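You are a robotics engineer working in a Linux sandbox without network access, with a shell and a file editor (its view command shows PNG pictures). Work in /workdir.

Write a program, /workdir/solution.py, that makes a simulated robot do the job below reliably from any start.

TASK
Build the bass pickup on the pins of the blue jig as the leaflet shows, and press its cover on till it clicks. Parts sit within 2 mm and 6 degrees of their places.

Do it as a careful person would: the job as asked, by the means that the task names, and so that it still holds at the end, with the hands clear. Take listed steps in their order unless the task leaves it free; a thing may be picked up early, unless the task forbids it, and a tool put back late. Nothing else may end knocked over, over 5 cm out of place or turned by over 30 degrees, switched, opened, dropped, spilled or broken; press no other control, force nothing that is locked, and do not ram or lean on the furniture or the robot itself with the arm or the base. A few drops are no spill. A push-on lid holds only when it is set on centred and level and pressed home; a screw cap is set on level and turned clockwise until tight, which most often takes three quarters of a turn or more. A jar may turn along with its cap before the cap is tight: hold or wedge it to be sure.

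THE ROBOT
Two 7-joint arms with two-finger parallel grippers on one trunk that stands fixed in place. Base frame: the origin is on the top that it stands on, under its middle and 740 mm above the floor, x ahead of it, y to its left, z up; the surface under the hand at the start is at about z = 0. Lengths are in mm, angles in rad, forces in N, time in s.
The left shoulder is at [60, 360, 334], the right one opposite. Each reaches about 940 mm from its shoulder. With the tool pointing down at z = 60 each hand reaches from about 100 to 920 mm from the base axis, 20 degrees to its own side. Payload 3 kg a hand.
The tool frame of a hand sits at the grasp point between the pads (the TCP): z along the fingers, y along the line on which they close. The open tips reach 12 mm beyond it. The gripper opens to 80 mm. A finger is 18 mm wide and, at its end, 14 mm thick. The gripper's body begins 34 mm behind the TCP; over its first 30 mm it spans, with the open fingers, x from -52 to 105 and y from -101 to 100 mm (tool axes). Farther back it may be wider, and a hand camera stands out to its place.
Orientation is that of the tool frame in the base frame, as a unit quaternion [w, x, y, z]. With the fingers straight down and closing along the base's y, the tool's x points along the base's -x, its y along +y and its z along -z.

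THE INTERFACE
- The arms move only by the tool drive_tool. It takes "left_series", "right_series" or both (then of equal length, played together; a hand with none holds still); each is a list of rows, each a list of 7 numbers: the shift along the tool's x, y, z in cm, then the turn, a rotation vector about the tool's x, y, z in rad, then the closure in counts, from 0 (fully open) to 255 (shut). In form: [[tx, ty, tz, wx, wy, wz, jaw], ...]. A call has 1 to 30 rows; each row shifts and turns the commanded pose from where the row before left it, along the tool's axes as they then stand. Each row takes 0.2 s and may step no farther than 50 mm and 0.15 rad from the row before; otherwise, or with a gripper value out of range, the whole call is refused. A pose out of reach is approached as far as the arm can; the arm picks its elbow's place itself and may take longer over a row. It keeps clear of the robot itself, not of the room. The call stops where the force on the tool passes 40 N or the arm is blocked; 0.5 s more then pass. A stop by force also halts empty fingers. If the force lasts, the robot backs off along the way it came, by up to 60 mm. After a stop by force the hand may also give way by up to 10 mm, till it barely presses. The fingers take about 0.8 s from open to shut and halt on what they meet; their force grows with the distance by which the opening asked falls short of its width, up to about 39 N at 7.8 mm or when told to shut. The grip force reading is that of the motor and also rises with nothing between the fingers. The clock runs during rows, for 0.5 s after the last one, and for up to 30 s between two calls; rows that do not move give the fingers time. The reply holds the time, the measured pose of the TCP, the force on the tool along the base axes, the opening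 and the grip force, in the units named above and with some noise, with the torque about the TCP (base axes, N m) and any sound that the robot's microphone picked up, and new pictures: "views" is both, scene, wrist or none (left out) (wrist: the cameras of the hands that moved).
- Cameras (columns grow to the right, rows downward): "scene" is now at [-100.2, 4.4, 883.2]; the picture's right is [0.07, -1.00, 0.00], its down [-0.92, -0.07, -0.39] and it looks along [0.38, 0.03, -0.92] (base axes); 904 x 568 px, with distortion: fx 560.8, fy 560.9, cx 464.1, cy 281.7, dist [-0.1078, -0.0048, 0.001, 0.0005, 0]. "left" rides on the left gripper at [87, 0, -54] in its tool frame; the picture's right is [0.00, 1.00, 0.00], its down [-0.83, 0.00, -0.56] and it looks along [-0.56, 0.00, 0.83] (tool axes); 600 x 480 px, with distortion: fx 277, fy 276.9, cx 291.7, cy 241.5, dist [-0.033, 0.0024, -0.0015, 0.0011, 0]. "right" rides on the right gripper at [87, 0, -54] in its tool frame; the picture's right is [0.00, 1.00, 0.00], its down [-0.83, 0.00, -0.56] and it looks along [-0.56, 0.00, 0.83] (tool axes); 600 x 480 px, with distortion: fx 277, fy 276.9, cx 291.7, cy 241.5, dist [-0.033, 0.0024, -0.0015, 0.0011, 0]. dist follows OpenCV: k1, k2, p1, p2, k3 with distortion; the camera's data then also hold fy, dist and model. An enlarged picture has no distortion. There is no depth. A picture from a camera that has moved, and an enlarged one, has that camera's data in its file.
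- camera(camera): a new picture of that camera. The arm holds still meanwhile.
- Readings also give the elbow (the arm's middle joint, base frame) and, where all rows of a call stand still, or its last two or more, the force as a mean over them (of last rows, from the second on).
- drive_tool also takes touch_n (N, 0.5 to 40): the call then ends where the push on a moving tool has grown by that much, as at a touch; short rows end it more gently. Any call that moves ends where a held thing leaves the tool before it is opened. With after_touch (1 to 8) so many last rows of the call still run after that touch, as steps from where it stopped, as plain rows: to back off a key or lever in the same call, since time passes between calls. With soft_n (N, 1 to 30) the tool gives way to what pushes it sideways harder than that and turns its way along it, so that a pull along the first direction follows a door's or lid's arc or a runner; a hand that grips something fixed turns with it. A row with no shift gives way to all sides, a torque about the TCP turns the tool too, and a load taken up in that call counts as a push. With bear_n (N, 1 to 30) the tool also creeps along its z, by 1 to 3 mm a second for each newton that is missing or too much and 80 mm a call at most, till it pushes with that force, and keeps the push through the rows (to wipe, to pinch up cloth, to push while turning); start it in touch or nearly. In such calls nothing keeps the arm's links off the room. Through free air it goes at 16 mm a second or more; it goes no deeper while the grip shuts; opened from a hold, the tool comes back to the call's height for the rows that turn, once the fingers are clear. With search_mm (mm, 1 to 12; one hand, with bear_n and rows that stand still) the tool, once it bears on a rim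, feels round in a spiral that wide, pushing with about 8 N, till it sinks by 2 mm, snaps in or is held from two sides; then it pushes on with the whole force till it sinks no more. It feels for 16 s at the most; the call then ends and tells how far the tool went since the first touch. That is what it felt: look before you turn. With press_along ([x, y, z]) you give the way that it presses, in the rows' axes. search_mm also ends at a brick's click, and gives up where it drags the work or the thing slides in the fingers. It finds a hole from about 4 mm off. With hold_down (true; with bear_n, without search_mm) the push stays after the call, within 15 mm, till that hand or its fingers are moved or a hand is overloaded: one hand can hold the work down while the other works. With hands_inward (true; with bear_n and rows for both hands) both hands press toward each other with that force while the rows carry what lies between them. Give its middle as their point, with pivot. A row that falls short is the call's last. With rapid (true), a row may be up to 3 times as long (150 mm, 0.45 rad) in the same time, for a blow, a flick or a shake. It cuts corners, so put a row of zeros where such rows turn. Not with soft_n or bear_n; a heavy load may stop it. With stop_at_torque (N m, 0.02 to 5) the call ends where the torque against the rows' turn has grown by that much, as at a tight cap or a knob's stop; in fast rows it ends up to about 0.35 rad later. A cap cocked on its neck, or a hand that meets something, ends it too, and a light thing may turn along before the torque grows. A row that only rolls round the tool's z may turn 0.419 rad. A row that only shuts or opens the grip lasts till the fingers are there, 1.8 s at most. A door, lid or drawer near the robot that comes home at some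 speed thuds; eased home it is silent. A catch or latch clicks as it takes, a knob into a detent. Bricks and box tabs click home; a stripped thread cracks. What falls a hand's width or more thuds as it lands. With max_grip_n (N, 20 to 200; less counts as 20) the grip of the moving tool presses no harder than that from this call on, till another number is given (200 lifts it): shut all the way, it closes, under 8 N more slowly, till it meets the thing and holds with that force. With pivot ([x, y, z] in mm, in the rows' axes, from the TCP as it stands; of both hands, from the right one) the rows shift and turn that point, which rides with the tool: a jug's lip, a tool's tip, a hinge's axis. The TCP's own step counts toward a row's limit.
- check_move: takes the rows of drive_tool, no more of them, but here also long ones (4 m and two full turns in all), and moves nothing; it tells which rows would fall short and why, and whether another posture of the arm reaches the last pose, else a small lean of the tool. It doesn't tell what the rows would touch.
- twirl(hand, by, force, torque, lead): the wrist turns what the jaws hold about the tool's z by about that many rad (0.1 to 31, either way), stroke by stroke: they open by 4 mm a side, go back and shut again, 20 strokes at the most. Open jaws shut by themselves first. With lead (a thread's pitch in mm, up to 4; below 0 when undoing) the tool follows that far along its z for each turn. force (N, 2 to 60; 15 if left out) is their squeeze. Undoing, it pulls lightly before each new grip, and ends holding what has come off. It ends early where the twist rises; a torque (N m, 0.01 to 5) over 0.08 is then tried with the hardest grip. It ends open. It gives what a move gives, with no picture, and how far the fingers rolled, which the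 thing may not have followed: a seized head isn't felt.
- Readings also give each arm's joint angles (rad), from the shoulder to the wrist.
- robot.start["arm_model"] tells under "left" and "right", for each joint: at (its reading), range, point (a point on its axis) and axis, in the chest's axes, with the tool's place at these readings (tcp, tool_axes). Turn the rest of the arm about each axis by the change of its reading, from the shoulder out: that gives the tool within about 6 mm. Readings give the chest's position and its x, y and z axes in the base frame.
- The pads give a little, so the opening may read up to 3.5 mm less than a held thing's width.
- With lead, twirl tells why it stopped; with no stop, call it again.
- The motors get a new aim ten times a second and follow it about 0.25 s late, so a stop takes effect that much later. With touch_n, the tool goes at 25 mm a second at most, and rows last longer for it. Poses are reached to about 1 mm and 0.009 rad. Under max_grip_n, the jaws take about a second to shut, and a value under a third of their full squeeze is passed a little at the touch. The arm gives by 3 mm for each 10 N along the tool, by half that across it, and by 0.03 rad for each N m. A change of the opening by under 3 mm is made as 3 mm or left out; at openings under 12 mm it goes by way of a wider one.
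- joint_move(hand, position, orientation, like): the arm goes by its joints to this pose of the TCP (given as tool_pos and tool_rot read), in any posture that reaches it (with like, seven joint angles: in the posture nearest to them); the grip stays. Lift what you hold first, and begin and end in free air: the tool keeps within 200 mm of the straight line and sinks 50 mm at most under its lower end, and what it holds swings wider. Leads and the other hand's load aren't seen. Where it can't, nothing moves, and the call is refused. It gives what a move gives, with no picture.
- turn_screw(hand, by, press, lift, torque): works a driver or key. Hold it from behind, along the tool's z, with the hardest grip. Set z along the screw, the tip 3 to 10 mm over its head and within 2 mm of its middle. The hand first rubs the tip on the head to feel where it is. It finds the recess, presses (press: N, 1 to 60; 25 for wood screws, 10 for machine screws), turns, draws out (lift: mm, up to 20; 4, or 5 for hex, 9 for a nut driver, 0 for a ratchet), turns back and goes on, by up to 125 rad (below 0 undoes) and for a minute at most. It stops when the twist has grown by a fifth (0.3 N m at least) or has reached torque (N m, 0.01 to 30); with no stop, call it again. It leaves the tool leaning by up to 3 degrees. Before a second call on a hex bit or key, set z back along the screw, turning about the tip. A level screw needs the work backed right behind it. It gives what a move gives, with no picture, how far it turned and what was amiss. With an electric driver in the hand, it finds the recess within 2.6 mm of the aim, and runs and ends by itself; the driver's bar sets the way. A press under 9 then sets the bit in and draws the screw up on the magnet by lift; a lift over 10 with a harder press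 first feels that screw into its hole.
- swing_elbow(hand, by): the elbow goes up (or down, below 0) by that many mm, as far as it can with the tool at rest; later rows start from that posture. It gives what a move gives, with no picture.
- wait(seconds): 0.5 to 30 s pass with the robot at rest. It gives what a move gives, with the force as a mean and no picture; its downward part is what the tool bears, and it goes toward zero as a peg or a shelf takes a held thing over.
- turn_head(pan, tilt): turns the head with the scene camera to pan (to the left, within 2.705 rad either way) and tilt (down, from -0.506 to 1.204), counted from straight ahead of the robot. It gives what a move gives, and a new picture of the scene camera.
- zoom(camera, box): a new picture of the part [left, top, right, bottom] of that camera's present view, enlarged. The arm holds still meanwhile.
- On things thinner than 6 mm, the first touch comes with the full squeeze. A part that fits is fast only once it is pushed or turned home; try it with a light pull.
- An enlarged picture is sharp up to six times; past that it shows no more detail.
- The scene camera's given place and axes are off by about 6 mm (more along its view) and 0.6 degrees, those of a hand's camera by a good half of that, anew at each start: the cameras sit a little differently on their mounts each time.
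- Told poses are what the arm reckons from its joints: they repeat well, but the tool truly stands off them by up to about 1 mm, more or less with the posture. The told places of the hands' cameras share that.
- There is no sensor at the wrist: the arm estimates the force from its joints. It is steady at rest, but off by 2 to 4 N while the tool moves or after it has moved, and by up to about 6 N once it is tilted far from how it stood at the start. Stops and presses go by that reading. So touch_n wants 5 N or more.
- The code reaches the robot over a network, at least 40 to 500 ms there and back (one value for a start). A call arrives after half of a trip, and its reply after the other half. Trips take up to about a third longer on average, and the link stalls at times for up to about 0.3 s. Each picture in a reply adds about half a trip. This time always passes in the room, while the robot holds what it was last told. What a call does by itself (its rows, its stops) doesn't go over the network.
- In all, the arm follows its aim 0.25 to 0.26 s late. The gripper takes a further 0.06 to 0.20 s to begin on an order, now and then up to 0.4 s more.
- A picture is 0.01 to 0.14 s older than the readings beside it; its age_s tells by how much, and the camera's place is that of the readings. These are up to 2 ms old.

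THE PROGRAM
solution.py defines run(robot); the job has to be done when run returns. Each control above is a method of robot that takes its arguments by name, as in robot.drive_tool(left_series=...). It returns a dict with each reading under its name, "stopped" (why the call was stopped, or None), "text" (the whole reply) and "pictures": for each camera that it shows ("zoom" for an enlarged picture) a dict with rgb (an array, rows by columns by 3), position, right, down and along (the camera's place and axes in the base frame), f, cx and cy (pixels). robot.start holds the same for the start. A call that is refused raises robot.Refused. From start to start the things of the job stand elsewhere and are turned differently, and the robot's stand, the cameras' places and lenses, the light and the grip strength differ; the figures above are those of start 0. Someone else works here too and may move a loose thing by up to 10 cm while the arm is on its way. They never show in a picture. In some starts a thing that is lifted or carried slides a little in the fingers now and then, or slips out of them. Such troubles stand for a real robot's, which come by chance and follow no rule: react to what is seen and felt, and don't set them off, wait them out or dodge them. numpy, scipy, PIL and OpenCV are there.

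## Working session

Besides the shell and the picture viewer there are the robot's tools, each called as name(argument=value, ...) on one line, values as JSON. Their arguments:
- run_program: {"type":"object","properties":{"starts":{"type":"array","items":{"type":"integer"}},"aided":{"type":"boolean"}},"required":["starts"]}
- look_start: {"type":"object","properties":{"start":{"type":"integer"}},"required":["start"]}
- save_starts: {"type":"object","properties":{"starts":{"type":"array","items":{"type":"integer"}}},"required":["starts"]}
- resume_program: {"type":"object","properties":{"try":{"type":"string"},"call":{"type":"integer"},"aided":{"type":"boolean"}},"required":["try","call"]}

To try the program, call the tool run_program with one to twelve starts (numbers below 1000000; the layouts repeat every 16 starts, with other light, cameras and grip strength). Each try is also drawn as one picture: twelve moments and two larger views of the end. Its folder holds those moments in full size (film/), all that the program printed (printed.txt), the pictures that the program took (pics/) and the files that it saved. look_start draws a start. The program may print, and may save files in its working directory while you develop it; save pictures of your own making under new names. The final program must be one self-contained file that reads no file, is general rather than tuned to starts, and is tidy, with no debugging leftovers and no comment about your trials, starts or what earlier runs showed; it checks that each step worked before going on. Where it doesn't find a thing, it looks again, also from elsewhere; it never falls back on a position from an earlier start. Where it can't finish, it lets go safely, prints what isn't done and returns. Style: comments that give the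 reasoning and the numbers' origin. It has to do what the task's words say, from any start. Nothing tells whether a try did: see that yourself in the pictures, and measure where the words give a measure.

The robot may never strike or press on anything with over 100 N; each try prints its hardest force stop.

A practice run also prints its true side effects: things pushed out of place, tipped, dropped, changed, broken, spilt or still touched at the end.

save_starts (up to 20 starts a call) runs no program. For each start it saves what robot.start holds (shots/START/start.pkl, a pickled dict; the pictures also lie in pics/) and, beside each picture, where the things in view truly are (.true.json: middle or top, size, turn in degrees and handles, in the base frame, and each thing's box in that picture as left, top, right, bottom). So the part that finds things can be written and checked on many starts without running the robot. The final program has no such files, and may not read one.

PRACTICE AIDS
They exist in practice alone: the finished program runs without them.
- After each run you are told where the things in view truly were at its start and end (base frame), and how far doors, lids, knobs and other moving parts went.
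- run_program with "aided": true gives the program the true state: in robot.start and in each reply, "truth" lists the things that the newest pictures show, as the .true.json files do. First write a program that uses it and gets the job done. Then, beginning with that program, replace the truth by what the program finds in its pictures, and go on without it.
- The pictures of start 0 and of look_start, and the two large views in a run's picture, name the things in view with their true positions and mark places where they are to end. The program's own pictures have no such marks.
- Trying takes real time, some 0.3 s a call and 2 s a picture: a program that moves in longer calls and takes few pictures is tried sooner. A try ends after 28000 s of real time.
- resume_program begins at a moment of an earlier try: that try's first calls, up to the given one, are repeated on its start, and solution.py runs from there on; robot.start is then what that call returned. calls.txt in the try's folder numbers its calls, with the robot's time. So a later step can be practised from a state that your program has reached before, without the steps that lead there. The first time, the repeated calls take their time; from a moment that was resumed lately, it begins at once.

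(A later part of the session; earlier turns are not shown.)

```bash
cd /workdir; cat dev/parts/40_arm.py dev/parts/50_room.py dev/parts/55_survey.py
```

```text
# ---------------------------------------------------------------- the arms' geometry
# Link lengths are those of robot.start["arm_model"] with every joint at zero; the left arm is
# the mirror image of the right one.
UPPER_ARM, FOREARM, WRIST = np.array([82.5, 0, 316]), np.array([-82.5, 0, 384]), np.array([-88., 0, 207])
SHOULDERS = {"left": np.array([60., 360, 334]), "right": np.array([60., -360, 334])}


def beads(*runs):
    """Spheres [x, y, z, radius], strung along runs of (from, to, radius, count)."""
    return np.array([[*p, radius] for a, b, radius, count in runs for p in np.linspace(a, b, count)])


# The links as spheres, each in the axes that follow joint 1, 2 ... 7, sized from pictures of the
# arm. The last set is the gripper about the TCP; its two small beads stand for the corners that
# reach x = -52 and, at the camera, x = 105, both 44 mm behind the TCP.
LINKS = [beads(((0, -72, 0), (0, 0, -110), 57, 3)),
         beads(((0, 72, 0), (0, 0, 130), 57, 3), ((0, 0, 0), (0, 0, 0), 57, 1)),
         beads(((0, 0, 200), (82, 55, 316), 57, 3)),
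         beads(((0, -55, 0), (-82, 0, 110), 57, 3), ((0, 0, 0), (0, 0, 0), 57, 1)),
         beads(((0, 0, -225), (0, 0, -185), 56, 2), ((0, 45, -140), (0, 82, 0), 47, 4)),
         beads(((0, 0, 0), (-45, 0, 0), 52, 2), ((-88, 0, -40), (-88, 0, 65), 46, 3)),
         beads(((0, -76, -62), (0, 76, -62), 28, 7), ((0, -72, -94), (0, 72, -94), 32, 6),
               ((-39, 0, -57), (-39, 0, -57), 16, 1), ((86, 0, -62), (86, 0, -62), 24, 1),
               ((55, 0, -80), (55, 0, -125), 28, 2))]
OPEN_TIPS = beads(((0, -58, 6), (0, 58, 6), 5, 2))
# What never moves: the head's mast with its foot and bracket, and the arms' bases.
MAST = beads(((0, 0, 22), (0, 0, 22), 57, 1), ((0, 0, 65), (0, 0, 65), 45, 1),
             ((58, -14, 97), (-90, -14, 97), 21, 7), ((58, 14, 97), (-90, 14, 97), 21, 7),
             ((0, 0, 130), (-60, 0, 900), 30, 22))
BASES = np.vstack([beads(((x, y, 10), (x, y, 80), 72, 3), ((x, y, 120), (x, y, 230), 63, 4),
                         ((x - 40, y - 50, 15), (x - 40, y + 50, 15), 48, 2),
                         ((x - 50, y, 60), (x - 90, y, 50), 72, 2)) for x, y, _ in SHOULDERS.values()])
COLUMNS = np.array([(0, 0)] + [shoulder[:2] for shoulder in SHOULDERS.values()])
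# An arm keeps SELF_GAP mm from the robot. check_move shows that the robot itself wants 35 mm
# round the bases; the slim mast may be passed at 7.
SELF_GAP = 20.0
KEEP_OFF = np.vstack([MAST - (0, 0, 0, 13), BASES + (0, 0, 0, 15)])


def gaps(a, b):
    """Least gap between the spheres of each set in a (sets, n, 4) and those of b."""
    b = np.broadcast_to(b, (len(a),) + b.shape[-2:])
    square = ((a[..., :3] ** 2).sum(-1)[:, :, None] + (b[..., :3] ** 2).sum(-1)[:, None]
              - 2 * a[..., :3] @ b[..., :3].transpose(0, 2, 1))
    return (np.sqrt(np.maximum(square, 0)) - a[..., 3, None] - b[:, None, :, 3]).min((1, 2))


class Kinematics:
    """Where one arm's links are for given joint angles, and the reverse."""

    def __init__(self, side, start):
        self.shoulder = SHOULDERS[side]
        mirror = -1 if side == "left" else 1
        self.signs = np.array([mirror, 1] * 3 + [mirror])
        self.limits = np.array(start["arm_model"][side]["range"]).T
        self.links = [link * (1, mirror, 1, 1) for link in LINKS]

    def frames(self, joints):
        """Origin and axes after each joint, for a stack of postures."""
        angles = np.atleast_2d(joints) * self.signs
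        axes = list(itertools.accumulate((spin(2 - i % 2, angles[:, i]) for i in range(7)), np.matmul))
        shoulder = np.tile(self.shoulder, (len(angles), 1))
        elbow = shoulder + axes[2] @ UPPER_ARM
        wrist = elbow + axes[3] @ FOREARM
        return [shoulder] * 3 + [elbow, wrist, wrist, wrist + axes[5] @ WRIST], axes

    def tool(self, joints):
        origins, axes = self.frames(joints)
        out = pose(origins[6][0])
        out[:3, :3] = axes[6][0]
        return out

    def spheres(self, joints, *on_hand):
        """For each link, its spheres in the base frame: (postures, n, 4)."""
        out = []
        for origin, axes, link in zip(*self.frames(joints), self.links[:6] + [np.vstack([self.links[6], *on_hand])]):
            centres = origin[:, None] + link[:, :3] @ axes.transpose(0, 2, 1)
            out.append(np.dstack([centres, np.tile(link[:, 3], (len(origin), 1))]))
        return out

    def postures(self, tool, rolls=None):
        """All postures that reach a pose. Once the last joint is chosen, the rest follows in
        closed form, two ways at the wrist and two at the shoulder."""
        if rolls is None:
            outward = tool[:3, :3].T @ (tool[:3, 3] - self.shoulder - WRIST[2] * tool[:3, 2])
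            normal = np.cross(outward, tool[2, :3])       # the roll that keeps the elbow upright
            rolls = np.arctan2(normal[0], normal[1]) + np.arange(0, 360, 5) * DEG
        else:
            rolls = rolls * self.signs[6]
        sixth = tool[:3, :3] @ spin(2, -rolls)
        back = self.shoulder - (tool[:3, 3] - sixth @ WRIST)
        a, b = np.linalg.norm(UPPER_ARM), np.linalg.norm(FOREARM)
        bend = ((back ** 2).sum(1) - a * a - b * b) / (2 * a * b)
        straight = np.arctan2(UPPER_ARM[0], UPPER_ARM[2]) - np.arctan2(FOREARM[0], FOREARM[2])
        q4 = straight + np.arccos(np.clip(bend, -1, 1))
        u = -(spin(1, -q4) @ UPPER_ARM + FOREARM)
        v = np.einsum("nji,nj->ni", sixth, back)
        sine = -v[:, 1] / u[:, 0]
        good = (abs(bend) < 1) & (abs(sine) < 1)
        rolls, sixth, q4, u, v, sine = (x[good] for x in (rolls, sixth, q4, u, v, sine))
        found = []
        for q5 in (np.arcsin(sine), np.pi - np.arcsin(sine)):
            q6 = np.arctan2(u[:, 0] * np.cos(q5), u[:, 2]) - np.arctan2(v[:, 0], v[:, 2])
            third = sixth @ spin(1, -q6) @ spin(2, -q5) @ spin(1, -q4)
            for s in SIDES:
                found.append(np.c_[np.arctan2(s * third[:, 1, 2], s * third[:, 0, 2]),
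                                   s * np.arccos(np.clip(third[:, 2, 2], -1, 1)),
                                   np.arctan2(s * third[:, 2, 1], -s * third[:, 2, 0]), q4, q5, q6, rolls])
        middle = self.limits.mean(0)
        joints = middle + wrap(np.vstack(found) * self.signs - middle)
        return joints[self.slack(joints) > 0.03]

    def slack(self, joints):
        """How far the nearest joint is from its end."""
        return np.minimum(joints - self.limits[0], self.limits[1] - joints).min(-1)

    def clearance(self, joints, other):
        """Least gap to the robot itself; other holds the spheres of the other arm."""
        links = self.spheres(joints, OPEN_TIPS)
        return np.minimum.reduce([gaps(np.hstack(links[2:]), np.vstack([KEEP_OFF, other])),
                                  gaps(np.hstack(links[4:]), np.hstack(links[:2])),
                                  gaps(links[6], np.hstack(links[2:4] + [links[4][:, :4]]))])


# ---------------------------------------------------------------- what the hands must keep off
LEVEL = np.eye(4)


def lying(shape):
    """The pose of a part that has fallen on its side, from the spot under its middle."""
    _, width, height = shape.size
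    if shape is POLE:
        return pose((-height / 2, 0, width / 2), (0, 90 * DEG, 0))
    return pose((0, height / 2, width / 2), (90 * DEG, 0, 0))


class Thing:
    """A thing in the room."""

    def __init__(self, shape, at):
        self.shape, self.at = shape, at
        self.support = 0.0                # how well its outline matched when it was last measured
        self.exact = False                # a hand's camera has measured it from close by
        self.fitted = False               # it is the jig, or sits at its place on it
        self.perched = False              # it lies on other things, at any height and tilt

    @property
    def middle(self):
        return apply(self.at, (0, 0, self.shape.size[2] / 2))

    @property
    def upright(self):
        return self.at[2, 2] > 0.7

    @property
    def ground(self):
        """The pose under its middle, in the plane that it rests on."""
        return self.at if self.upright else self.at @ inverse(lying(self.shape))

    def corners(self, at=None):
        box = self.shape.size * (MIRRORS / (2, 2, 1))
        return apply(self.at if at is None else at, np.vstack([box, box * (1, 1, 0)]))

    def overlaps(self, other):
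        """Whether its middle lies on the other's ground; two cameras may differ by 10 mm on that."""
        gap = Solids([(other.at, other.shape.boxes, 0)]).ball_gaps(np.array([[[*self.middle[:2], 1, 0]]]))[0]
        return gap < (8 if other.shape is self.shape is POLE else 1.5)

    def measure(self, view, hiders, radius, turn):
        """Look for it within radius and turn, resting as before. Whether it was found."""
        if self.shape is POLE:
            turn *= 0 if self.upright else 4
        plumb = abs(self.at[2, :3]) > 0.7
        height, tilt, reach = (3, 4, 2.0) if self.perched else (0.5, 0.15, 1.0)
        doubt = np.r_[np.where(plumb, height, 3), np.where(plumb, turn / DEG + 0.01, tilt)]
        guess = sweep(self.shape, self.at, view, hiders, radius, turn)
        at, self.support = fit(self.shape, guess, doubt, [view], hiders, reach)
        # A pole's flanks mirror the table, so less of its outline shows.
        found = self.support > (0.35 if self.shape is POLE else 0.55)
        if found:
            self.at = at
        return found


class Solids:
    """A set of boxes, given as (pose, boxes in its axes, mm to grow them by in plan)."""

    def __init__(self, bodies):
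        self.axes = np.array([at[:3, :3] for at, boxes, _ in bodies for _ in boxes])
        self.middles = np.vstack([apply(at, boxes.mean(1)) for at, boxes, _ in bodies])
        self.halves = np.vstack([(boxes[:, 1] - boxes[:, 0]) / 2 + grown * (1 - at[2, :3] ** 2)
                                 for at, boxes, grown in bodies])

    def ball_gaps(self, balls):
        """Least gap to each set of spheres (sets, n, 4)."""
        local = (balls[..., :3] @ self.axes.transpose(1, 0, 2).reshape(3, -1)).reshape(*balls.shape[:2], -1, 3)
        beyond = abs(local - np.einsum("mi,mij->mj", self.middles, self.axes)) - self.halves
        return (outside(beyond).min(2) - balls[..., 3]).min(1)

    def box_gaps(self, poses, boxes):
        """Least gap to the boxes for each of their poses. It is taken along the axes of either
        box, which may understate the gap but never overstates it."""
        poses = np.reshape(poses, (-1, 4, 4))
        halves = (boxes[:, 1] - boxes[:, 0]) / 2
        turn = poses[:, None, :3, :3].swapaxes(2, 3) @ self.axes
        offset = (self.middles - poses[:, None, :3, 3]) @ poses[:, :3, :3]
        offset = offset[:, :, None] - boxes.mean(1)
        mine = abs(offset) - halves - self.halves[:, None] @ abs(turn).swapaxes(2, 3)
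        theirs = abs(offset @ turn) - self.halves[:, None] - halves @ abs(turn)
        return np.maximum(outside(mine), outside(theirs)).min((1, 2))

    def settled(self, spot, length, width):
        """Where a rectangle comes to rest that falls on a level pose: on that plane over all the
        boxes under it which is lowest at its middle."""
        feet = np.array([(x, y, 0) for x in np.linspace(-0.48, 0.48, 15) * length
                         for y in np.linspace(-0.45, 0.45, 3) * width])
        heights = np.arange(-0.5, 50)
        probes = [(x, y, z, 0) for x, y, _ in apply(spot, feet) for z in heights]
        inside = self.ball_gaps(np.array(probes)[:, None]).reshape(len(feet), -1) < 0
        tops = (inside * (heights + 0.5)).max(1)
        # Nothing stays on a slope of more than 0.8; a narrow thing rolls level instead.
        slopes = [(-0.8, 0.8), (-0.8, 0.8) if width > 10 else (0, 0), (0, None)]
        a, b, z = linprog((0, 0, 1), -(feet + (0, 0, 1)), -tops, bounds=slopes).x
        return spot @ pose((0, 0, z), (np.arctan(b), -np.arctan(a), 0))


def outside(beyond):
    """Signed distance from a box, given how far a point lies beyond its faces along each axis."""
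    return np.sqrt((np.maximum(beyond, 0) ** 2).sum(-1)) + np.minimum(beyond.max(-1), 0)


def finger_boxes(inner, outer=None):
    """The room that both fingers take between two openings, in the tool's axes. A finger is 18
    by 14 at its end and thickens from 5 mm behind the TCP."""
    a, b = inner / 2, (inner if outer is None else outer) / 2
    boxes = np.array([[(-9, a, -5), (9, b + 14.5, TIP)], [(-9.5, a + 4, -14), (9.5, b + 19, -5)],
                      [(-10, a + 4, -24), (10, b + 23, -14)], [(-11, a, -36), (11, b + 28, -24)]])
    return np.vstack([boxes, np.sort(boxes * (1, -1, 1), axis=1)])


TIP = 12.0


def layer(top):
    """A solid that fills everything below this height."""
    return LEVEL, np.array([[(-2000, -2000, -500), (2000, 2000, top)]]), 0


class Room:
    """The things on the table, and the fixtures round them as (pose, boxes, mm they may be off)."""

    def __init__(self):
        self.things, self.fixtures = [], []
        self.fallen = set()               # the shapes of parts that fell out of a hand

    def lose(self, thing):
        self.things = [t for t in self.things if t is not thing]
        self.fallen.add(thing.shape)

    def loose(self, *shapes):
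        return [t for t in self.things if t.shape in shapes and not t.fitted]

    def solids(self, *but, floor=-2.5):
        """The table is taken 2.5 mm low: unlike the things on it, its place is sure."""
        return Solids([layer(floor)] + self.fixtures + [(t.at, t.shape.boxes, 0) for t in self.things if t not in but])

    def hiders(self, *but):
        return [(t.at, t.shape.boxes) for t in self.things if t not in but]
# ---------------------------------------------------------------- finding things on the table
CELL = 1.5
# Tones are (mean, spread) of red cast, brightness and blue cast, as logs against the table's
# green. They were measured on each thing's top, and hold under any light and camera.
WOOD, DARK = ((0.38, 0.44, -0.2), (0.08, 0.35, 0.1)), ((0.22, -0.55, 0.16), (0.08, 0.45, 0.08))
STEEL = ((0.23, 0.45, 0.1), (0.07, 0.4, 0.07))
# How a thing may rest on the table: its pose there, its top (length, width, height), its tone.
LOOKS = {JIG: [(LEVEL, (140, 80, 19), ((-0.1, -0.3, 0.65), (0.25, 0.6, 0.22)))],
         BLOCK: [(LEVEL, BLOCK.size, WOOD)],
         COVER: [(LEVEL, COVER.size, ((0.27, 0.65, -0.01), (0.08, 0.35, 0.12)))],
         PLATE: [(LEVEL, (97, 57, 5), ((0.38, 0.45, -0.35), (0.2, 0.7, 0.6)))],
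         COIL: [(LEVEL, COIL.size, DARK)], MAGNET: [(LEVEL, MAGNET.size, DARK)],
         SPACER: [(LEVEL, SPACER.size, WOOD)],
         POLE: [(LEVEL, (7, 7, 24), STEEL), (lying(POLE), (22, 7, 8), STEEL)]}


def blobs(mask, size):
    """The parts of a mask that a square of this many mm fits into, with the corners it misses."""
    square, step = (np.ones((int(mm / CELL) | 1,) * 2, np.uint8) for mm in (size, size / 7))
    mask = cv2.medianBlur(np.uint8(mask), 5)
    return cv2.dilate(cv2.morphologyEx(mask, cv2.MORPH_OPEN, square), step) & mask > 0


class Map:
    """A part of the table from above, made from enlarged views of one camera. Each point is drawn
    where its sight line meets the table. spheres and hiders are the robot's parts in the way."""

    def __init__(self, views, low, high, centre, spheres, hiders=()):
        self.views, self.eye, self.low, self.hiders = views, views[0].eye, np.array(low), list(hiders)
        self.places = np.dstack(np.meshgrid(*map(np.arange, low, high, (CELL, CELL)), 0, indexing="ij"))
        self.tones = np.zeros(self.places.shape, np.float32)
        self.seen = np.zeros(self.places.shape[:2], bool)
        for view in views:
            shown = view.shows(self.places)
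            tones = np.log(view.sample(view.rgb, self.places) + np.float32(1))
            tones[..., ::2] -= tones[..., 1:2]
            green = shown & (tones[..., ::2].max(2) < -0.05)
            if green.sum() > 500:
                tones -= np.median(tones[green], axis=0)
                green &= abs(tones[..., ::2]).max(2) < 0.06
                weight, light = (cv2.blur(np.float32(a), (81, 81)) for a in (green, green * tones[..., 1]))
                tones[..., 1] -= light / (weight + 0.01)
                self.tones[shown & ~self.seen] = tones[shown & ~self.seen]
                self.seen |= shown
        self.bare = self.seen & (abs(self.tones[..., ::2]).max(2) < 0.11)
        rays, robot = np.float32(unit(self.places - self.eye)), np.zeros_like(self.seen)
        for *ball, radius in spheres - (*self.eye, -15):
            if np.linalg.norm(ball) > radius + 30:
                robot |= rays @ np.float32(ball) > np.sqrt(np.dot(ball, ball) - radius ** 2)
        # The spheres are fatter than the robot: small things beside it stay in sight.
        self.seen &= ~(robot & blobs(~self.bare, 27))
        # No loose thing is 130 mm across: what is, is a leaflet, a wall or the floor.
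        self.big = blobs(~self.bare, 130) & self.seen
        self.open = self.seen & ~self.big & ~np.maximum.accumulate(self.big & (self.places[..., 0] > 400))
        self.open &= (self.places[..., 0] < 620) & (np.linalg.norm(self.places[..., :2] - centre, axis=2) < 520)

    def cells(self, points):
        """Where the map shows these points."""
        spots = self.eye + (points - self.eye) * self.eye[2] / (self.eye[2] - points[..., 2:])
        return np.int32(np.clip((spots[..., :2] - self.low) / CELL, 0, np.array(self.bare.shape) - 1))

    def is_bare(self, thing):
        """Whether bare table shows where the thing's top would."""
        return self.bare[tuple(self.cells(np.r_[thing.middle[:2], thing.corners()[:, 2].max()]))]

    def spots(self):
        """Places with 10 mm of bare table round them, on a 24 mm grid, well out from the mast."""
        roomy = (cv2.erode(np.uint8(self.bare), np.ones((15, 15))) > 0) & (self.places[..., 0] > 150)
        return self.places[::16, ::16, :2][roomy[::16, ::16]]

    def candidates(self, top, tone, masks=()):
        """(score, pose) wherever a rectangle of that tone stands out from what is round it, but
        for where the things in masks show."""
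        like = np.exp(-(((self.tones - np.float32(tone[0])) / np.float32(tone[1])) ** 2).sum(2) ** 2 / 6) * self.open
        for thing in masks:
            cv2.fillConvexPoly(like, cv2.convexHull(self.cells(thing.corners())[:, ::-1].copy()), 0)
        scale = self.eye[2] / (self.eye[2] - top[2])
        half = np.array(top[:2]) / 2 * scale
        reach = int((np.hypot(*half) + 10) / CELL)
        grid = np.dstack(np.mgrid[-reach:reach + 1, -reach:reach + 1]) * CELL
        yaws, kernels = np.arange(0, np.pi, max(4 / half[0], 5 * DEG) if top[0] > top[1] else np.pi), []
        for yaw in yaws:
            beyond = abs(grid @ spin(2, yaw)[:2, :2]) - half
            rim = (beyond.max(2) > 3) & (beyond.max(2) < 8)
            inside, ends, sides = beyond.max(2) < 0, rim & (beyond[..., 1] < 0), rim & (beyond[..., 0] < 0)
            kernels.append(inside / inside.sum() - 0.5 * (ends / ends.sum() + sides / sides.sum()))
        patches = cv2.dilate(np.uint8(like > 0.3), np.ones((13, 13)))
        for column, row, columns, rows, _ in cv2.connectedComponentsWithStats(patches)[2][1:]:
            part = np.s_[row:row + rows, column:column + columns]
            if like[part].sum() > 0.15 * inside.sum():
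                scores = np.array([cv2.filter2D(like[part], -1, k, borderType=cv2.BORDER_CONSTANT) for k in kernels])
                best = scores.max(0)
                while best.max() > 0.15:
                    i, j = map(int, np.unravel_index(best.argmax(), best.shape))
                    spot = self.eye + (self.places[part][i, j] - self.eye) / scale
                    yield best[i, j], flat(*spot[:2], yaws[scores[:, i, j].argmax()])
                    cv2.circle(best, (j, i), int((half.mean() + 5) / CELL), 0, -1)

    def merit(self, thing, score, hiders):
        """How well a proposed thing's outline and its tone's score bear it out; above 0 will do."""
        view = max(self.views, key=lambda v: v.shows(thing.corners()).mean() * v.f ** 0.1)
        found = thing.measure(view, hiders, 2 + thing.shape.size.max() / 12, 6 * DEG)
        # A lying pole is little more than a gleam.
        return found * (thing.support + 0.5 * score) - (0.72 if thing.shape is POLE and not thing.upright else 0.9)

    def find(self, counts, known):
        """Up to so many things of each shape, besides the known ones. Tones propose them, and
        their outlines have to bear that out."""
        found = []

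        def free(thing):
            return not any(thing.overlaps(other) for other in known + found)

        for shape, count in counts.items():
            hiders, hits = self.hiders + [(t.at, t.shape.boxes) for t in known + found], []
            for rest, top, tone in LOOKS[shape] if count > 0 else ():
                tried = []
                for score, spot in sorted(self.candidates(top, tone), key=lambda c: -c[0]):
                    thing = Thing(shape, spot @ rest)
                    if len(tried) < count + 3 and sum(m > 0.15 for m, _ in tried) < count and free(thing):
                        tried.append((self.merit(thing, score, hiders), thing))
                hits += tried
            for merit, thing in sorted(hits, key=lambda hit: -hit[0]):
                if count and merit > 0 and free(thing):
                    found.append(thing)
                    count -= 1
        return found

    def find_fallen(self, shape, known):
        """A part that came to rest on its side or on other things, or None. It lies somewhere
        along the sight line to what its tone proposes, and at the height at which it would settle there."""
        looks, (length, width, height), tone = LOOKS[shape], shape.size, LOOKS[shape][0][2]
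        if tone is DARK:
            looks = looks + [(lying(shape), (length, height, width), tone)]
        bodies = [(t.at, t.shape.boxes) for t in known]
        solids, best = Solids([layer(0)] + [(*body, 0) for body in bodies]), (0, None)
        for rest, top, _ in looks:
            alike = [t for t in known if LOOKS[t.shape][0][2] is tone]
            for score, spot in sorted(self.candidates(top, tone, alike), key=lambda c: -c[0])[:4]:
                slant = (self.eye - spot[:3, 3])[:2] / self.eye[2]
                for lift in range(0, 48, 4):
                    ground = solids.settled(shifted(spot, *slant * lift), *top[:2])
                    if abs(ground[2, 3] - lift) < 3:
                        thing = Thing(shape, ground @ rest)
                        thing.perched = ground[2, 3] > 0.5
                        best = max(best, (self.merit(thing, score, self.hiders + bodies), thing), key=lambda b: b[0])
        return best[1]

    def fixtures(self):
        """The leaflets, which lean back by 20 degrees, as slabs that rise from the far end of the
        bare table, and the wall at the table's right end."""
        x, y = self.places[:, 0, 0], self.places[0, :, 1]
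        ends = self.big & np.roll(~self.big & self.seen, 3, 0) & (x[:, None] > 350)
        fronts = np.where(ends.any(0), x[ends.argmax(0)], np.inf)
        out = []
        for first in range(0, len(y) - 30, 30):
            front = np.sort(fronts[first:first + 30])[4]
            if np.isfinite(front):
                slab = np.array([[(0, -5, 0), (150, 30 * CELL + 5, 285)]])
                out.append((pose((front, y[first], 0), (0, 20 * DEG, 0)), slab, 3))
        ends = self.big & np.roll(self.bare, -3, 1) & (y < -450)
        if ends.any(1).sum() > 30:
            wall = np.median(y[ends.argmax(1)][ends.any(1)])
            out.append((np.eye(4), np.array([[(-600, wall - 200, 0), (1000, wall, 1200)]]), 5))
        return out
```

```bash
cd /workdir; cat dev/parts/60_motion.py
```

```text
# ---------------------------------------------------------------- moving an arm
class Setback(Exception):
    """A step did not work out; the job goes on from what a new look shows."""


# Where the robot says a hand camera rides, in the tool's axes.
CAMERA = pose((86.65, 0, -53.65), (0, 0, 90 * DEG)) @ pose(turn=(-34.2 * DEG, 0, 0))
# Folded up over its own side of the table, an arm hides little and is out of the other's way.
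PARKED = np.array([0, -0.5, 0, 2.3, 0, 1.34, 0])
HOVER = 40.0
# The most that each joint turns in one joint_move (rad), so that it keeps to the checked route.
STRIDES = np.array([0.8, 0.8, 0.8, 0.8, 1.2, 1.2, 2.5])
RANDOM = np.random.default_rng(0)


class Arm:
    """One arm with its hand, its camera, and what it holds."""

    def __init__(self, robot, side, room, readings):
        self.robot, self.side, self.room, self.readings = robot, side, room, readings
        self.model = Kinematics(side, robot.start)
        self.other = None
        self.aim = self.tool              # the commanded pose, from which the next row counts
        self.opening = 80.0               # as commanded
        self.mount = np.eye(4)            # from the told camera to the true one
        self.clicked = False              # a click was heard since the last thing was taken up
        self.held = self.hold = None      # a thing, and its pose in the tool's axes
        self.span = self.rest = None      # the opening on it, and how it stood on its ground

    def read(self, name):
        return np.array(self.readings[f"{self.side}_{name}"], float)

    @property
    def tool(self):
        return pose(self.read("tool_pos"), Rotation.from_quat(np.roll(self.read("tool_rot"), -1)).as_rotvec())

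    @property
    def joints(self):
        return self.read("joint angles")

    @property
    def width(self):
        return float(self.read("gripper_width"))

    @property
    def parked(self):
        return abs(self.joints - PARKED).max() < 0.05

    def note(self, reply):
        self.readings.update(reply)
        self.clicked |= any(line.startswith("heard") and ("snap" in line or "click" in line)
                            for line in reply["text"].splitlines())
        thing = self.held
        if thing:
            thing.at = self.tool @ self.hold
            if self.width < self.span - 2.5:
                self.held, self.aim = None, self.tool
                self.room.lose(thing)
                raise Setback(f"the {thing.shape.name} slipped out of the fingers")
        return reply

    def take_up(self, thing):
        self.held, self.hold, self.clicked = thing, inverse(self.tool) @ thing.at, False
        self.span, self.rest = self.width, inverse(thing.ground) @ thing.at

    def let_go(self, play):
        """Open by so much more than the part's width; the pads have given by about 1 mm."""
        self.held = None
        self.set_opening(self.span + 1 + play)

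    # ---- straight moves
    def rows(self, legs):
        """Rows through legs of (pose, mm a row); a row turns by 0.01 rad for each of those mm."""
        rows, at, jaw = [], self.aim, round(255 * (1 - self.opening / 80))
        for goal, pace in legs:
            shift, turn = goal[:3, 3] - at[:3, 3], between(at, goal)[3:]
            count = int(max(np.linalg.norm(shift), 100 * np.linalg.norm(turn)) / pace - 0.01) + 1
            for i in range(count):
                local = shift @ (at @ pose(turn=turn * i / count))[:3, :3]
                rows.append([*(local / count / 10).tolist(), *(turn / count).tolist(), jaw])
            at = goal
        return rows

    def drive(self, *legs, **options):
        """Move along the legs. The reply's "stopped" tells whether something ended it early."""
        rows, path = self.rows(legs), [self.aim] + [goal for goal, _ in legs]
        for first in range(0, len(rows), 30):
            reply = self.note(self.robot.drive_tool(**{self.side + "_series": rows[first:first + 30]}, **options))
            if reply["stopped"]:
                break
        # After a touch the next row counts from the path, as far along as the tool got; after
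        # any other stop or a press, from where the tool is.
        self.aim, tool = path[-1], self.tool
        if "row's line" in (reply["stopped"] or ""):
            line = [blend(a, b, share) for a, b in zip(path, path[1:]) for share in np.linspace(0, 1, 200)]
            self.aim = min(line, key=lambda at: np.linalg.norm(at[:3, 3] - tool[:3, 3]))
        elif reply["stopped"] or "bear_n" in options:
            self.aim = tool
        return reply

    def rise(self):
        """Straight up by HOVER, gently at first."""
        if self.drive((shifted(self.aim, z=6), 3), (shifted(self.aim, z=HOVER), 12))["stopped"]:
            raise Setback("the hand is caught")

    def can_drive(self, *poses):
        text = self.robot.check_move(**{self.side + "_series": self.rows([(at, np.inf) for at in poses])})["text"]
        return "fall short" not in text

    def set_opening(self, opening):
        self.opening = float(np.clip(opening, 0, 80))
        if abs(self.opening - self.width) > 1:
            # The second row allows for a gripper that begins late.
            self.drive((self.aim, 1), (self.aim, 1))

    # ---- postures and paths
    def self_gaps(self, joints, other_joints):
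        return self.model.clearance(joints, np.hstack(self.other.model.spheres(other_joints))[0])

    def tool_boxes(self):
        boxes = finger_boxes(self.width)
        if self.held:
            corners = self.held.corners(self.hold)
            boxes = np.vstack([boxes, [[corners.min(0), corners.max(0)]]])
        return boxes

    def room_gaps(self, joints, solids):
        return solids.ball_gaps(np.hstack(self.model.spheres(joints)[1:]))

    def strain(self, joints):
        """How awkward postures are: the robot steers its rows toward an upright elbow, and cannot
        follow them well near the end of a joint; it refuses a wrist rolled over and bent back."""
        return (abs(joints[:, 2]) + 0.6 * abs(joints[:, 4]) + 0.15 * abs(joints[:, 0])
                + 4 * (abs(joints[:, 4]) > 1.4) * (joints[:, 5] < 0.05)
                + 6 * np.maximum(0.3 - self.model.slack(joints), 0))

    def best_postures(self, poses, solids):
        """Clear postures for a series of nearby poses, each next to the one before, and their
        cost; None if there are none."""
        chain = cost = None
        for at in poses:
            joints = self.model.postures(at)
            if len(joints):
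                own = self.self_gaps(joints, PARKED)
                joints, own = joints[own > SELF_GAP], own[own > SELF_GAP]
            if len(joints):
                room = self.room_gaps(joints, solids)
                extra = self.strain(joints) + np.interp(own, (20, 28, 45), (2.5, 0.8, 0)) + 0.1 * np.maximum(12 - room, 0)
                joints, extra = joints[room > 3], extra[room > 3]
            if not len(joints):
                return None
            if chain is None:
                chain, cost = joints[:, None], extra
                continue
            change = abs(joints[:, None] - chain[:, -1]).max(2)
            total = cost + np.where(change < 0.6, change, np.inf)
            chain, cost = np.concatenate([chain[total.argmin(1)], joints[:, None]], 1), total.min(1) + extra
        return (chain[cost.argmin()], cost.min() / len(poses)) if np.isfinite(cost.min()) else None

    def margins(self, joints, solids):
        """By how much each posture is clearer than a passing arm needs to be: (postures, 3)."""
        origins, axes = self.model.frames(joints)
        tools = np.tile(np.eye(4), (len(joints), 1, 1))
        tools[:, :3, :3], tools[:, :3, 3] = axes[6], origins[6]
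        return np.c_[self.self_gaps(joints, self.other.joints) - SELF_GAP - 10,
                     self.room_gaps(joints, solids) - 20,
                     solids.box_gaps(tools, self.tool_boxes()) - 15]

    def route(self, goal, refused):
        """A short chain of postures to the goal whose straight joint moves are clear: a lazy
        search through the two ends lifted, and more and more postures drawn round them."""
        # Kept 15 mm over a floor at 15, the hand also clears parts that were moved unseen.
        solids, start = self.room.solids(self.held, floor=15), self.joints
        nodes = [start, goal]
        for end, lift in itertools.product((start, goal), (35, 100)):
            near = self.model.postures(shifted(self.model.tool(end), z=lift))
            if len(near):
                nodes.append(near[abs(near - end).max(1).argmin()])
        # An end may be closer to things than a passing arm should be; no closer, then, near it.
        allowed = np.minimum(self.margins(np.array([start, goal]), solids), 0) - 1
        known = {}

        def clear(a, b):
            if not any(abs(np.r_[a, b] - move).max() < 0.1 for move in refused):
                line = np.linspace(a, b, int(abs(b - a).max() / 0.04) + 2)
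                near = np.clip(2 - 3 * abs(line[:, None] - np.array([start, goal])).max(2), 0, 1)
                return (self.margins(line, solids) > (near[..., None] * allowed).min(1)).all()

        for spread in (0, 0.2, 0.4, 0.6, 0.9):
            if spread:
                drawn = RANDOM.dirichlet((0.6, 0.6, 0.6), 60) @ [start, goal, PARKED]
                drawn = np.clip(drawn + spread * RANDOM.normal(size=drawn.shape), *(self.model.limits.T + (0.1, -0.1)).T)
                nodes += list(drawn[(self.margins(drawn, solids) > 0).all(1)][:25])
            lengths = 0.3 + np.linalg.norm((np.array(nodes)[:, None] - nodes) * (2, 2, 1.5, 2, 1, 1, 0.5), axis=2)
            for _ in range(150):
                for (i, j), good in known.items():
                    lengths[i, j] *= bool(good)
                before = dijkstra(lengths, indices=0, return_predecessors=True)[1]
                if before[1] < 0:
                    break
                path = [1]
                while path[0]:
                    path.insert(0, before[path[0]])
                for i, j in zip(path, path[1:]):
                    if (i, j) not in known:
                        known[i, j] = clear(nodes[i], nodes[j])
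                    if not known[i, j]:
                        break
                else:
                    return [nodes[i] for i in path[1:]]
        raise Setback("no clear way for the arm")

    def travel(self, goal):
        """Go to a posture by the joints. joint_move knows nothing of the room and picks its own
        way, so it gets short pieces of a checked route."""
        refused = []
        while abs(goal - self.joints).max() > 0.03:
            if len(refused) == 7:
                raise Setback("the robot finds no way there")
            for node in self.route(goal, refused):
                start = self.joints
                pieces = np.linspace(start, node, int((abs(node - start) / STRIDES).max()) + 2)[1:]
                if not all(map(self.stride, pieces)):
                    refused.append(np.r_[start, node])
                    break
            else:
                # joint_move answers while the arm is still up to 1.5 mm from rest.
                self.note(self.robot.wait(seconds=0.5))
                return

    def stride(self, joints):
        """Go one piece of a route, if the robot will. Right beside the robot joint_move may
        refuse what rows along the same line can do."""
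        goal = self.model.tool(joints)
        try:
            reply = self.note(self.robot.joint_move(
                hand=self.side, position=goal[:3, 3].tolist(), like=joints.tolist(),
                orientation=np.roll(Rotation.from_matrix(goal[:3, :3]).as_quat(), 1).tolist()))
            self.aim = self.tool if reply["stopped"] else goal
        except self.robot.Refused:
            line = [self.model.tool(step) for step in np.linspace(self.joints, joints, 7)[1:]]
            if not self.can_drive(*line):
                return False
            reply = self.drive(*[(at, 12) for at in line])
        if reply["stopped"]:
            raise Setback(f"the arm was stopped on its way: {reply['stopped']}")
        return True

    # ---- the hand's camera
    def look(self, points, border=8.0):
        """An enlarged view of these points and border mm round them."""
        camera = self.tool @ CAMERA @ self.mount
        local = apply(inverse(camera), points)
        local[:, 2] = np.maximum(local[:, 2], 10)
        lens = self.robot.start["pictures"][self.side]
        size = np.array(lens["rgb"].shape[1::-1])
        uv, pad = local[:, :2] / local[:, 2:] * lens["f"] + (lens["cx"], lens["cy"]), border * lens["f"] / local[:, 2:]
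        low, high = (uv - pad).min(0), (uv + pad).max(0)
        # Past six times a picture gains nothing.
        span = size * np.clip(((high - low) / size).max(), 1 / 6, 1)
        corner = np.clip((low + high - span) / 2, 0, size - span)
        picture = self.robot.zoom(camera=self.side, box=[*corner.tolist(), *(corner + span).tolist()])["pictures"]["zoom"]
        # The picture's axes are told more finely than the tool's; its place is taken from the
        # tool's, so that both share one error.
        camera = told_camera(picture)
        camera[:3, 3] = self.read("tool_pos") + camera[:3, :3] @ CAMERA[:3, :3].T @ CAMERA[:3, 3]
        view = View(picture, camera @ self.mount)
        view.tool = camera @ inverse(CAMERA)
        return view
```

```bash
cd /workdir; cat dev/parts/70_plan.py
```

```text
# ---------------------------------------------------------------- choosing how to take a part
# Where a part goes: place is in the axes of the thing it sits on. Its underside is entry mm over
# that place when it can first meet a rim. On its way there the fingertips are tips mm over its
# underside, and at one of the offsets from its middle.
Seat = namedtuple("Seat", "shape base place entry tips offsets")
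# A way to get at a thing: the tool's pose on it, the width that the pads meet there (0 where the
# shut fingertips slide it), the opening on the way down, and how many mm the tips press down.
Grip = namedtuple("Grip", "bias tool width opening press", defaults=[0])
# A grip, the arm and its posture HOVER mm above, and the pose that the thing is to be brought to.
Move = namedtuple("Move", "cost thing grip arm posture goal seated", defaults=[False])
# The width that the pads meet, and where along a part they may. Only the baseplate's end posts
# are high enough to grip.
GRIPS = {PLATE: (52.4, (38, -38)), SPACER: (6.8, (0, 20, -20, 37, -37)),
         MAGNET: (13.2, (0, 20, -20, 35, -35)), COIL: (23.7, (0, 19, -19, 32, -32)),
         POLE: (9.4, (0, 3.5, -3.5, 5.5, -5.5)), COVER: (57.2, (0, 20, -20, 38, -38))}
# The leans, in degrees, between which the gripper's body keeps off the table while its tips are on it.
LOW, STEEP = -33, 51
# From where a hand faces a thing's long side, in degrees round it.
SQUARE, ASLANT = (90, 270), (55, 125, 235, 305)
PRESS = 2.5                               # mm of the arm's give, which are about 8 N


def fingertips(ground, yaw, offset, tips, lean):
    """The tool's pose with the fingertips' lowest edge tips mm over a level pose, and offset mm
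    from it on the side away from the camera. A leaning pad grips near its low corner."""
    corner = -np.clip(lean / (30 * DEG), -1, 1) * 6
    height = tips + (9 - abs(corner)) * abs(np.sin(lean))
    return ground @ flat(0, 0, yaw) @ hand_pose((offset, 0, height), 0, lean) @ pose((-corner, 0, -TIP))


def hand_is_clear(tools, solids):
    """A quick test of the gripper's body alone against the room and the robot's fixed parts."""
    balls = np.array([np.c_[apply(tool, LINKS[6][:, :3]), LINKS[6][:, 3]] for tool in tools])
    return (solids.ball_gaps(balls) > 3) & (gaps(balls, KEEP_OFF) > SELF_GAP)


class Planner:
    """Finds the next move for a part: straight to its seat if an upright grip serves at both
    ends, else first to an open spot, carried or, where no grip fits, dragged."""

    def __init__(self, room, arms):
        self.room, self.arms = room, arms
        self.spots = np.zeros((0, 2))     # where the table was seen to be bare
        self.failed = []                  # tool poses at which something went wrong
        self.ghosts = []                  # things that a close look did not bear out

    def doubted(self, thing):
        return sum(ghost.shape is thing.shape and apart(ghost.at, thing.at) < 12 for ghost in self.ghosts)

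    def failures_at(self, thing):
        return sum(np.hypot(*(tool[:2, 3] - thing.middle[:2])) < 10 + thing.shape.size[0] / 2 for tool in self.failed)

    def penalty(self, tool):
        """A cost that steers away from failed poses: it halves within 6 mm or 0.3 rad of one."""
        return sum(2.5 / (1 + (apart(tool, failed) / 6) ** 2 + (between(tool, failed)[3:] ** 2).sum() / 0.3 ** 2)
                   for failed in self.failed if apart(tool, failed) < 40)

    def grips(self, thing, heights, offsets, leans, yaws=(0, 180)):
        """The grips that have room, best first."""
        ground, solids, found = thing.ground, self.room.solids(thing), []
        if thing.shape is not POLE and not thing.upright:
            return []
        if thing.shape is POLE and thing.upright:
            # Any side will do; close by another thing or the robot, only those in line with that.
            near = min((t for t in self.room.things if t.shape is not POLE),
                       key=lambda t: Solids([(t.at, t.shape.boxes, 0)]).box_gaps(thing.at, POLE.boxes)[0])
            away = min(ground[:2, 3] - COLUMNS, key=np.linalg.norm)
            line = np.arctan2(*away[::-1]) if np.linalg.norm(away) < 135 else yaw_of(near.at)
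            ground, yaws = flat(*ground[:2, 3], line, ground[2, 3]), np.arange(0, 360, 22.5)
        ways = list(itertools.product(yaws, offsets, heights, leans))
        tools = [fingertips(ground, yaw * DEG, offset, tips, lean * DEG) for yaw, offset, tips, lean in ways]
        for (yaw, offset, tips, lean), tool, clear in zip(ways, tools, hand_is_clear(tools, solids)):
            # A lying pole may be taken by its ends, or askew: the closing pads turn it.
            end_on, askew = not thing.upright and yaw % 180 == 90, not thing.upright and yaw % 90 > 0
            width = POLE.size[2] if end_on else GRIPS[thing.shape][0]
            # The fingers come down 1.5 to 4 mm wide of each side.
            down, span = [shifted(tool, z=z) for z in (0, 10, 20)], width + 3 + 8 * askew
            gap = clear and not (end_on and offset) and solids.box_gaps(down, finger_boxes(width, span)).min()
            if gap > 1:
                # A part that reaches toward the camera is seen better.
                bias = (abs(offset) - offset / 3) / thing.shape.size[0] + abs(lean * DEG) + 0.2 * max(5 - gap, 0)
                bias += 0.03 * (tips - min(heights)) + (end_on or askew) + self.penalty(tool)
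                found.append(Grip(bias, tool, width, span + min(2 * (gap - 1), 5)))
        return sorted(found, key=lambda grip: grip.bias)

    def reach(self, arm, tool, solids):
        """The posture above a tool pose from which the arm gets down to it, and its cost. A
        camera that leans low starts from higher up, where it sees distances well."""
        found = arm.best_postures([tool, shifted(tool, z=HOVER + 110 * max(-tool[2, 0], 0))], solids)
        return (found[0][1], found[1]) if found else (None, np.inf)

    def best_move(self, thing, grips, goals):
        """The cheapest move by either arm, or None. goals(move, hold) gives a further cost and a
        pose for the thing when it is held so; the move's own cost is that of getting at it."""
        solids, moves, best, least = self.room.solids(thing), [], None, np.inf
        for grip, arm in itertools.product(grips[:120], self.arms):
            posture, cost = self.reach(arm, grip.tool, solids) if len(moves) < 32 else (None, 0)
            if posture is not None:
                cost += grip.bias + 0.25 * min(abs(posture - arm.joints).max(), 2) + 0.3 * arm.parked
                moves.append(Move(cost, thing, grip, arm, posture, None))
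        for move in sorted(moves, key=lambda m: m.cost):
            if move.cost < least:
                extra, goal = goals(move, inverse(move.grip.tool) @ thing.at)
                if goal is not None and move.cost + extra < least:
                    best, least = move._replace(goal=goal), move.cost + extra
        return best

    def seat_grips(self, thing, seat):
        return self.grips(thing, [seat.tips], seat.offsets, [0])

    def to_seat(self, thing, seat):
        solids, known = self.room.solids(thing), {}

        def goals(move, hold):
            # Every part fits either way round, and a pole with any turn about its axis.
            spun = yaw_of(hand_pose((0, 0, 0), 0) @ hold) if thing.shape is POLE else 0
            ways = []
            for yaw in (0, np.pi):
                goal = seat.base.at @ pose(seat.place) @ flat(0, 0, yaw + spun)
                tool = goal @ inverse(hold)
                key = move.arm, *np.round(tool[:3], 1).ravel()
                if key not in known:
                    known[key] = self.reach(move.arm, shifted(tool, z=seat.entry / 2), solids)
                above, cost = known[key]
                if above is not None:
                    ways.append((1.5 * cost + 0.1 * abs(above - move.posture).max() + self.penalty(tool), goal))
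            return min(ways, key=lambda way: way[0], default=(0, None))

        move = thing.upright and self.best_move(thing, self.seat_grips(thing, seat), goals)
        return move and move._replace(seated=True)

    def open_spot(self, arm, posture, thing, hold, rest):
        """A pose for a held thing, resting as given on an open spot that this arm reaches; or None."""
        solids = self.room.solids(thing)
        balls = np.c_[self.spots, np.tile((5, thing.shape.size.max() / 2), (len(self.spots), 1))]
        room = self.room.solids(thing, floor=-200).ball_gaps(balls[:, None])
        # Both arms work best midway between the robot and the leaflets.
        awkward = np.hypot(*(self.spots - (310, 0.2 * arm.model.shoulder[1])).T) + np.maximum(self.spots[:, 0] - 350, 0)
        order = np.argsort(awkward + 6 * np.maximum(40 - room, 0))
        for spot in self.spots[order[room[order] > 20]][:36:3]:
            ways = []
            for yaw in np.arange(0, 360, 30) * DEG:
                goal = flat(*spot, yaw) @ rest
                tools = [goal @ inverse(hold)]
                if abs(rest[2, 2]) < 0.7:     # a pole that is put down lying has to be stood up from there
                    tools.append(fingertips(flat(*spot, yaw), 0, 5, 1, STEEP * DEG))
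                if hand_is_clear(tools, solids).all() and solids.box_gaps(tools, finger_boxes(0, 30)).min() > 3:
                    postures, costs = zip(*(self.reach(arm, tool, solids) for tool in tools))
                    if np.isfinite(sum(costs)):
                        ways.append((sum(costs) + 0.1 * abs(postures[0] - posture).max() + self.penalty(tools[0]), goal))
            if ways:
                return min(ways, key=lambda way: way[0])[1]
        return None

    def carried(self, thing, _=None):
        """A move by any grip to an open spot."""
        heights = [3.5] if thing.shape is not POLE else [8, 12, 16] if thing.upright else [1.5]
        grips = self.grips(thing, heights, GRIPS[thing.shape][1], (0, 15, -15, 30, -28, 45, STEEP, 55, 60),
                           (0, 180) if thing.upright else (0, 22, 90, 158, 180, 202, 270, 338))
        rest = inverse(thing.ground) @ thing.at
        return self.best_move(thing, grips, lambda move, hold: (0, self.open_spot(move.arm, move.posture, thing, hold, rest)))

    def stood_up(self, thing, _=None):
        """Taken at one end of the hand's lean and set down at the other, a lying pole is 6 degrees
        from upright; it rights itself from up to 17."""
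        def goals(move, hold):
            turned = hand_pose((0, 0, 0), 0, LOW * DEG) @ hold
            low_end = apply(turned, [(0, 0, 0), (0, 0, POLE.size[2])])
            x, y, z = low_end[low_end[:, 2].argmin()]
            return 0, self.open_spot(move.arm, move.posture, thing, hold, shifted(turned, -x, -y, 0.4 - z))

        return not thing.upright and self.best_move(thing, self.grips(thing, [1], [5], [STEEP]), goals)

    def dragged(self, thing, seat):
        """A move that slides a part with the shut fingertips to where a grip fits. That takes the
        gripper's short side, not its long one, near whatever was in the way. The tips push from
        behind or, where they have no room, press on the top. A push also tips a part off its
        narrow side. A spacer is nearly square: only a press rolls it over, and always does."""
        if thing.shape in (POLE, PLATE):
            return None
        solids, start, grips = self.room.solids(thing), thing.at, []
        ground = flat(*thing.middle[:2], yaw_of(start))
        side = apply(inverse(ground), thing.corners())[:, 1].max()
        top = thing.middle[2] + thing.shape.size[2 if thing.upright else 1] / 2
        for yaw, lean, on_top in itertools.product(SQUARE, (0, -8, -16, -25), (False, True)):
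            # 6 mm down its side, a leaning finger's face lies about as far from its pad's point.
            offset, tips = (0, top) if on_top else (side + 11.5 + 0.1 * lean, top - 6)
            tool = fingertips(ground, yaw * DEG, offset, tips, lean * DEG)
            gap = hand_is_clear([tool], solids)[0] and solids.box_gaps(tool, finger_boxes(0))[0]
            if gap > 1 and (thing.shape is not SPACER or on_top != thing.upright):
                grips.append(Grip(0.04 * abs(lean) + 1.5 * on_top + self.penalty(tool), tool, 0, 0, PRESS * on_top))
        tight = min(solids.box_gaps(shifted(start, z=3), thing.shape.boxes)[0] - 0.5, 4)

        def goals(move, hold):
            ways = range(-90, 91, 15) if move.grip.press else range(-30, 31, 15)
            for far, way in sorted(itertools.product(range(25, 160, 15), ways), key=lambda s: s[0] + 0.3 * abs(s[1])):
                step = far * flat(0, 0, yaw_of(move.grip.tool) + way * DEG)[:2, 0]
                path = [shifted(start, *(step * share)) for share in np.linspace(0, 1, far // 6)]
                tools = [at @ inverse(hold) for at in path]
                if (solids.box_gaps([shifted(at, z=3) for at in path], thing.shape.boxes).min() > tight
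                        and solids.box_gaps(tools, finger_boxes(0)).min() > 1 and hand_is_clear(tools, solids).all()):
                    # It may lag behind the fingers, so a grip has to fit 10 mm short of the end, too.
                    fits = True
                    for thing.at in (shifted(ground, *step), shifted(ground, *step - 10 * unit(step))):
                        fits = fits and self.seat_grips(thing, seat)
                    thing.at = start
                    if fits and move.arm.best_postures(tools[::3], solids):
                        return 0, path[-1]
            return 0, None

        return self.best_move(thing, sorted(grips, key=lambda grip: grip.bias), goals)

    def coaxed(self, thing, seat):
        """A part that has caught on a rim of its seat leans away from that rim. The shut
        fingertips press on its top and slide it 3 mm that way."""
        if thing.shape in (POLE, PLATE) or not thing.upright or apart(thing.at, seat.base.at @ pose(seat.place)) > 4:
            return None
        _, width, height = thing.shape.size
        top = thing.middle[2] + height / 2 + abs(thing.at[2, :2]) @ (14.5, min(9, width / 2))
        tools = [fingertips(flat(*thing.middle[:2], yaw_of(thing.at)), yaw * DEG, 0, top, 0) for yaw in SQUARE]
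        move = self.best_move(thing, [Grip(self.penalty(tool), tool, 0, 0, PRESS) for tool in tools],
                              lambda *_: (0, shifted(thing.at, *3 * unit(thing.at[:2, 2]))))
        return move and move._replace(seated=True)

    def next_move(self, seat):
        """The next move toward getting a part onto this seat."""
        # The nearest go first, which clears the way to the others; those that gave trouble last.
        things = sorted(self.room.loose(seat.shape),
                        key=lambda t: apart(t.at, seat.base.at) + 1000 * (self.failures_at(t) + self.doubted(t)))
        if not things:
            raise Setback(f"no loose {seat.shape.name} is in sight")
        for thing in things:
            # An easy grip costs 1 or 2, a leaning one 1 more. A dear one is weighed against detours.
            moves = []
            for detour, way in ((0, self.coaxed), (0, self.to_seat), (-1, self.stood_up), (2, self.carried), (3, self.dragged)):
                move = all(cost > 2 + detour for cost, _ in moves) and way(thing, seat)
                if move:
                    moves.append((move.cost + detour, move))
            if moves:
                return min(moves, key=lambda priced: priced[0])[1]
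        # Nothing gets at any of them: clear away what lies round the first.
        for thing in sorted(self.room.loose(*GRIPS), key=lambda t: apart(t.at, things[0].at)):
            gap = apart(thing.at, things[0].at)
            move = thing not in things and gap < 150 and self.carried(thing)
            if move and apart(move.goal, things[0].at) > gap + 30:
                return move
        raise Setback(f"no grip fits the {seat.shape.name}")
```

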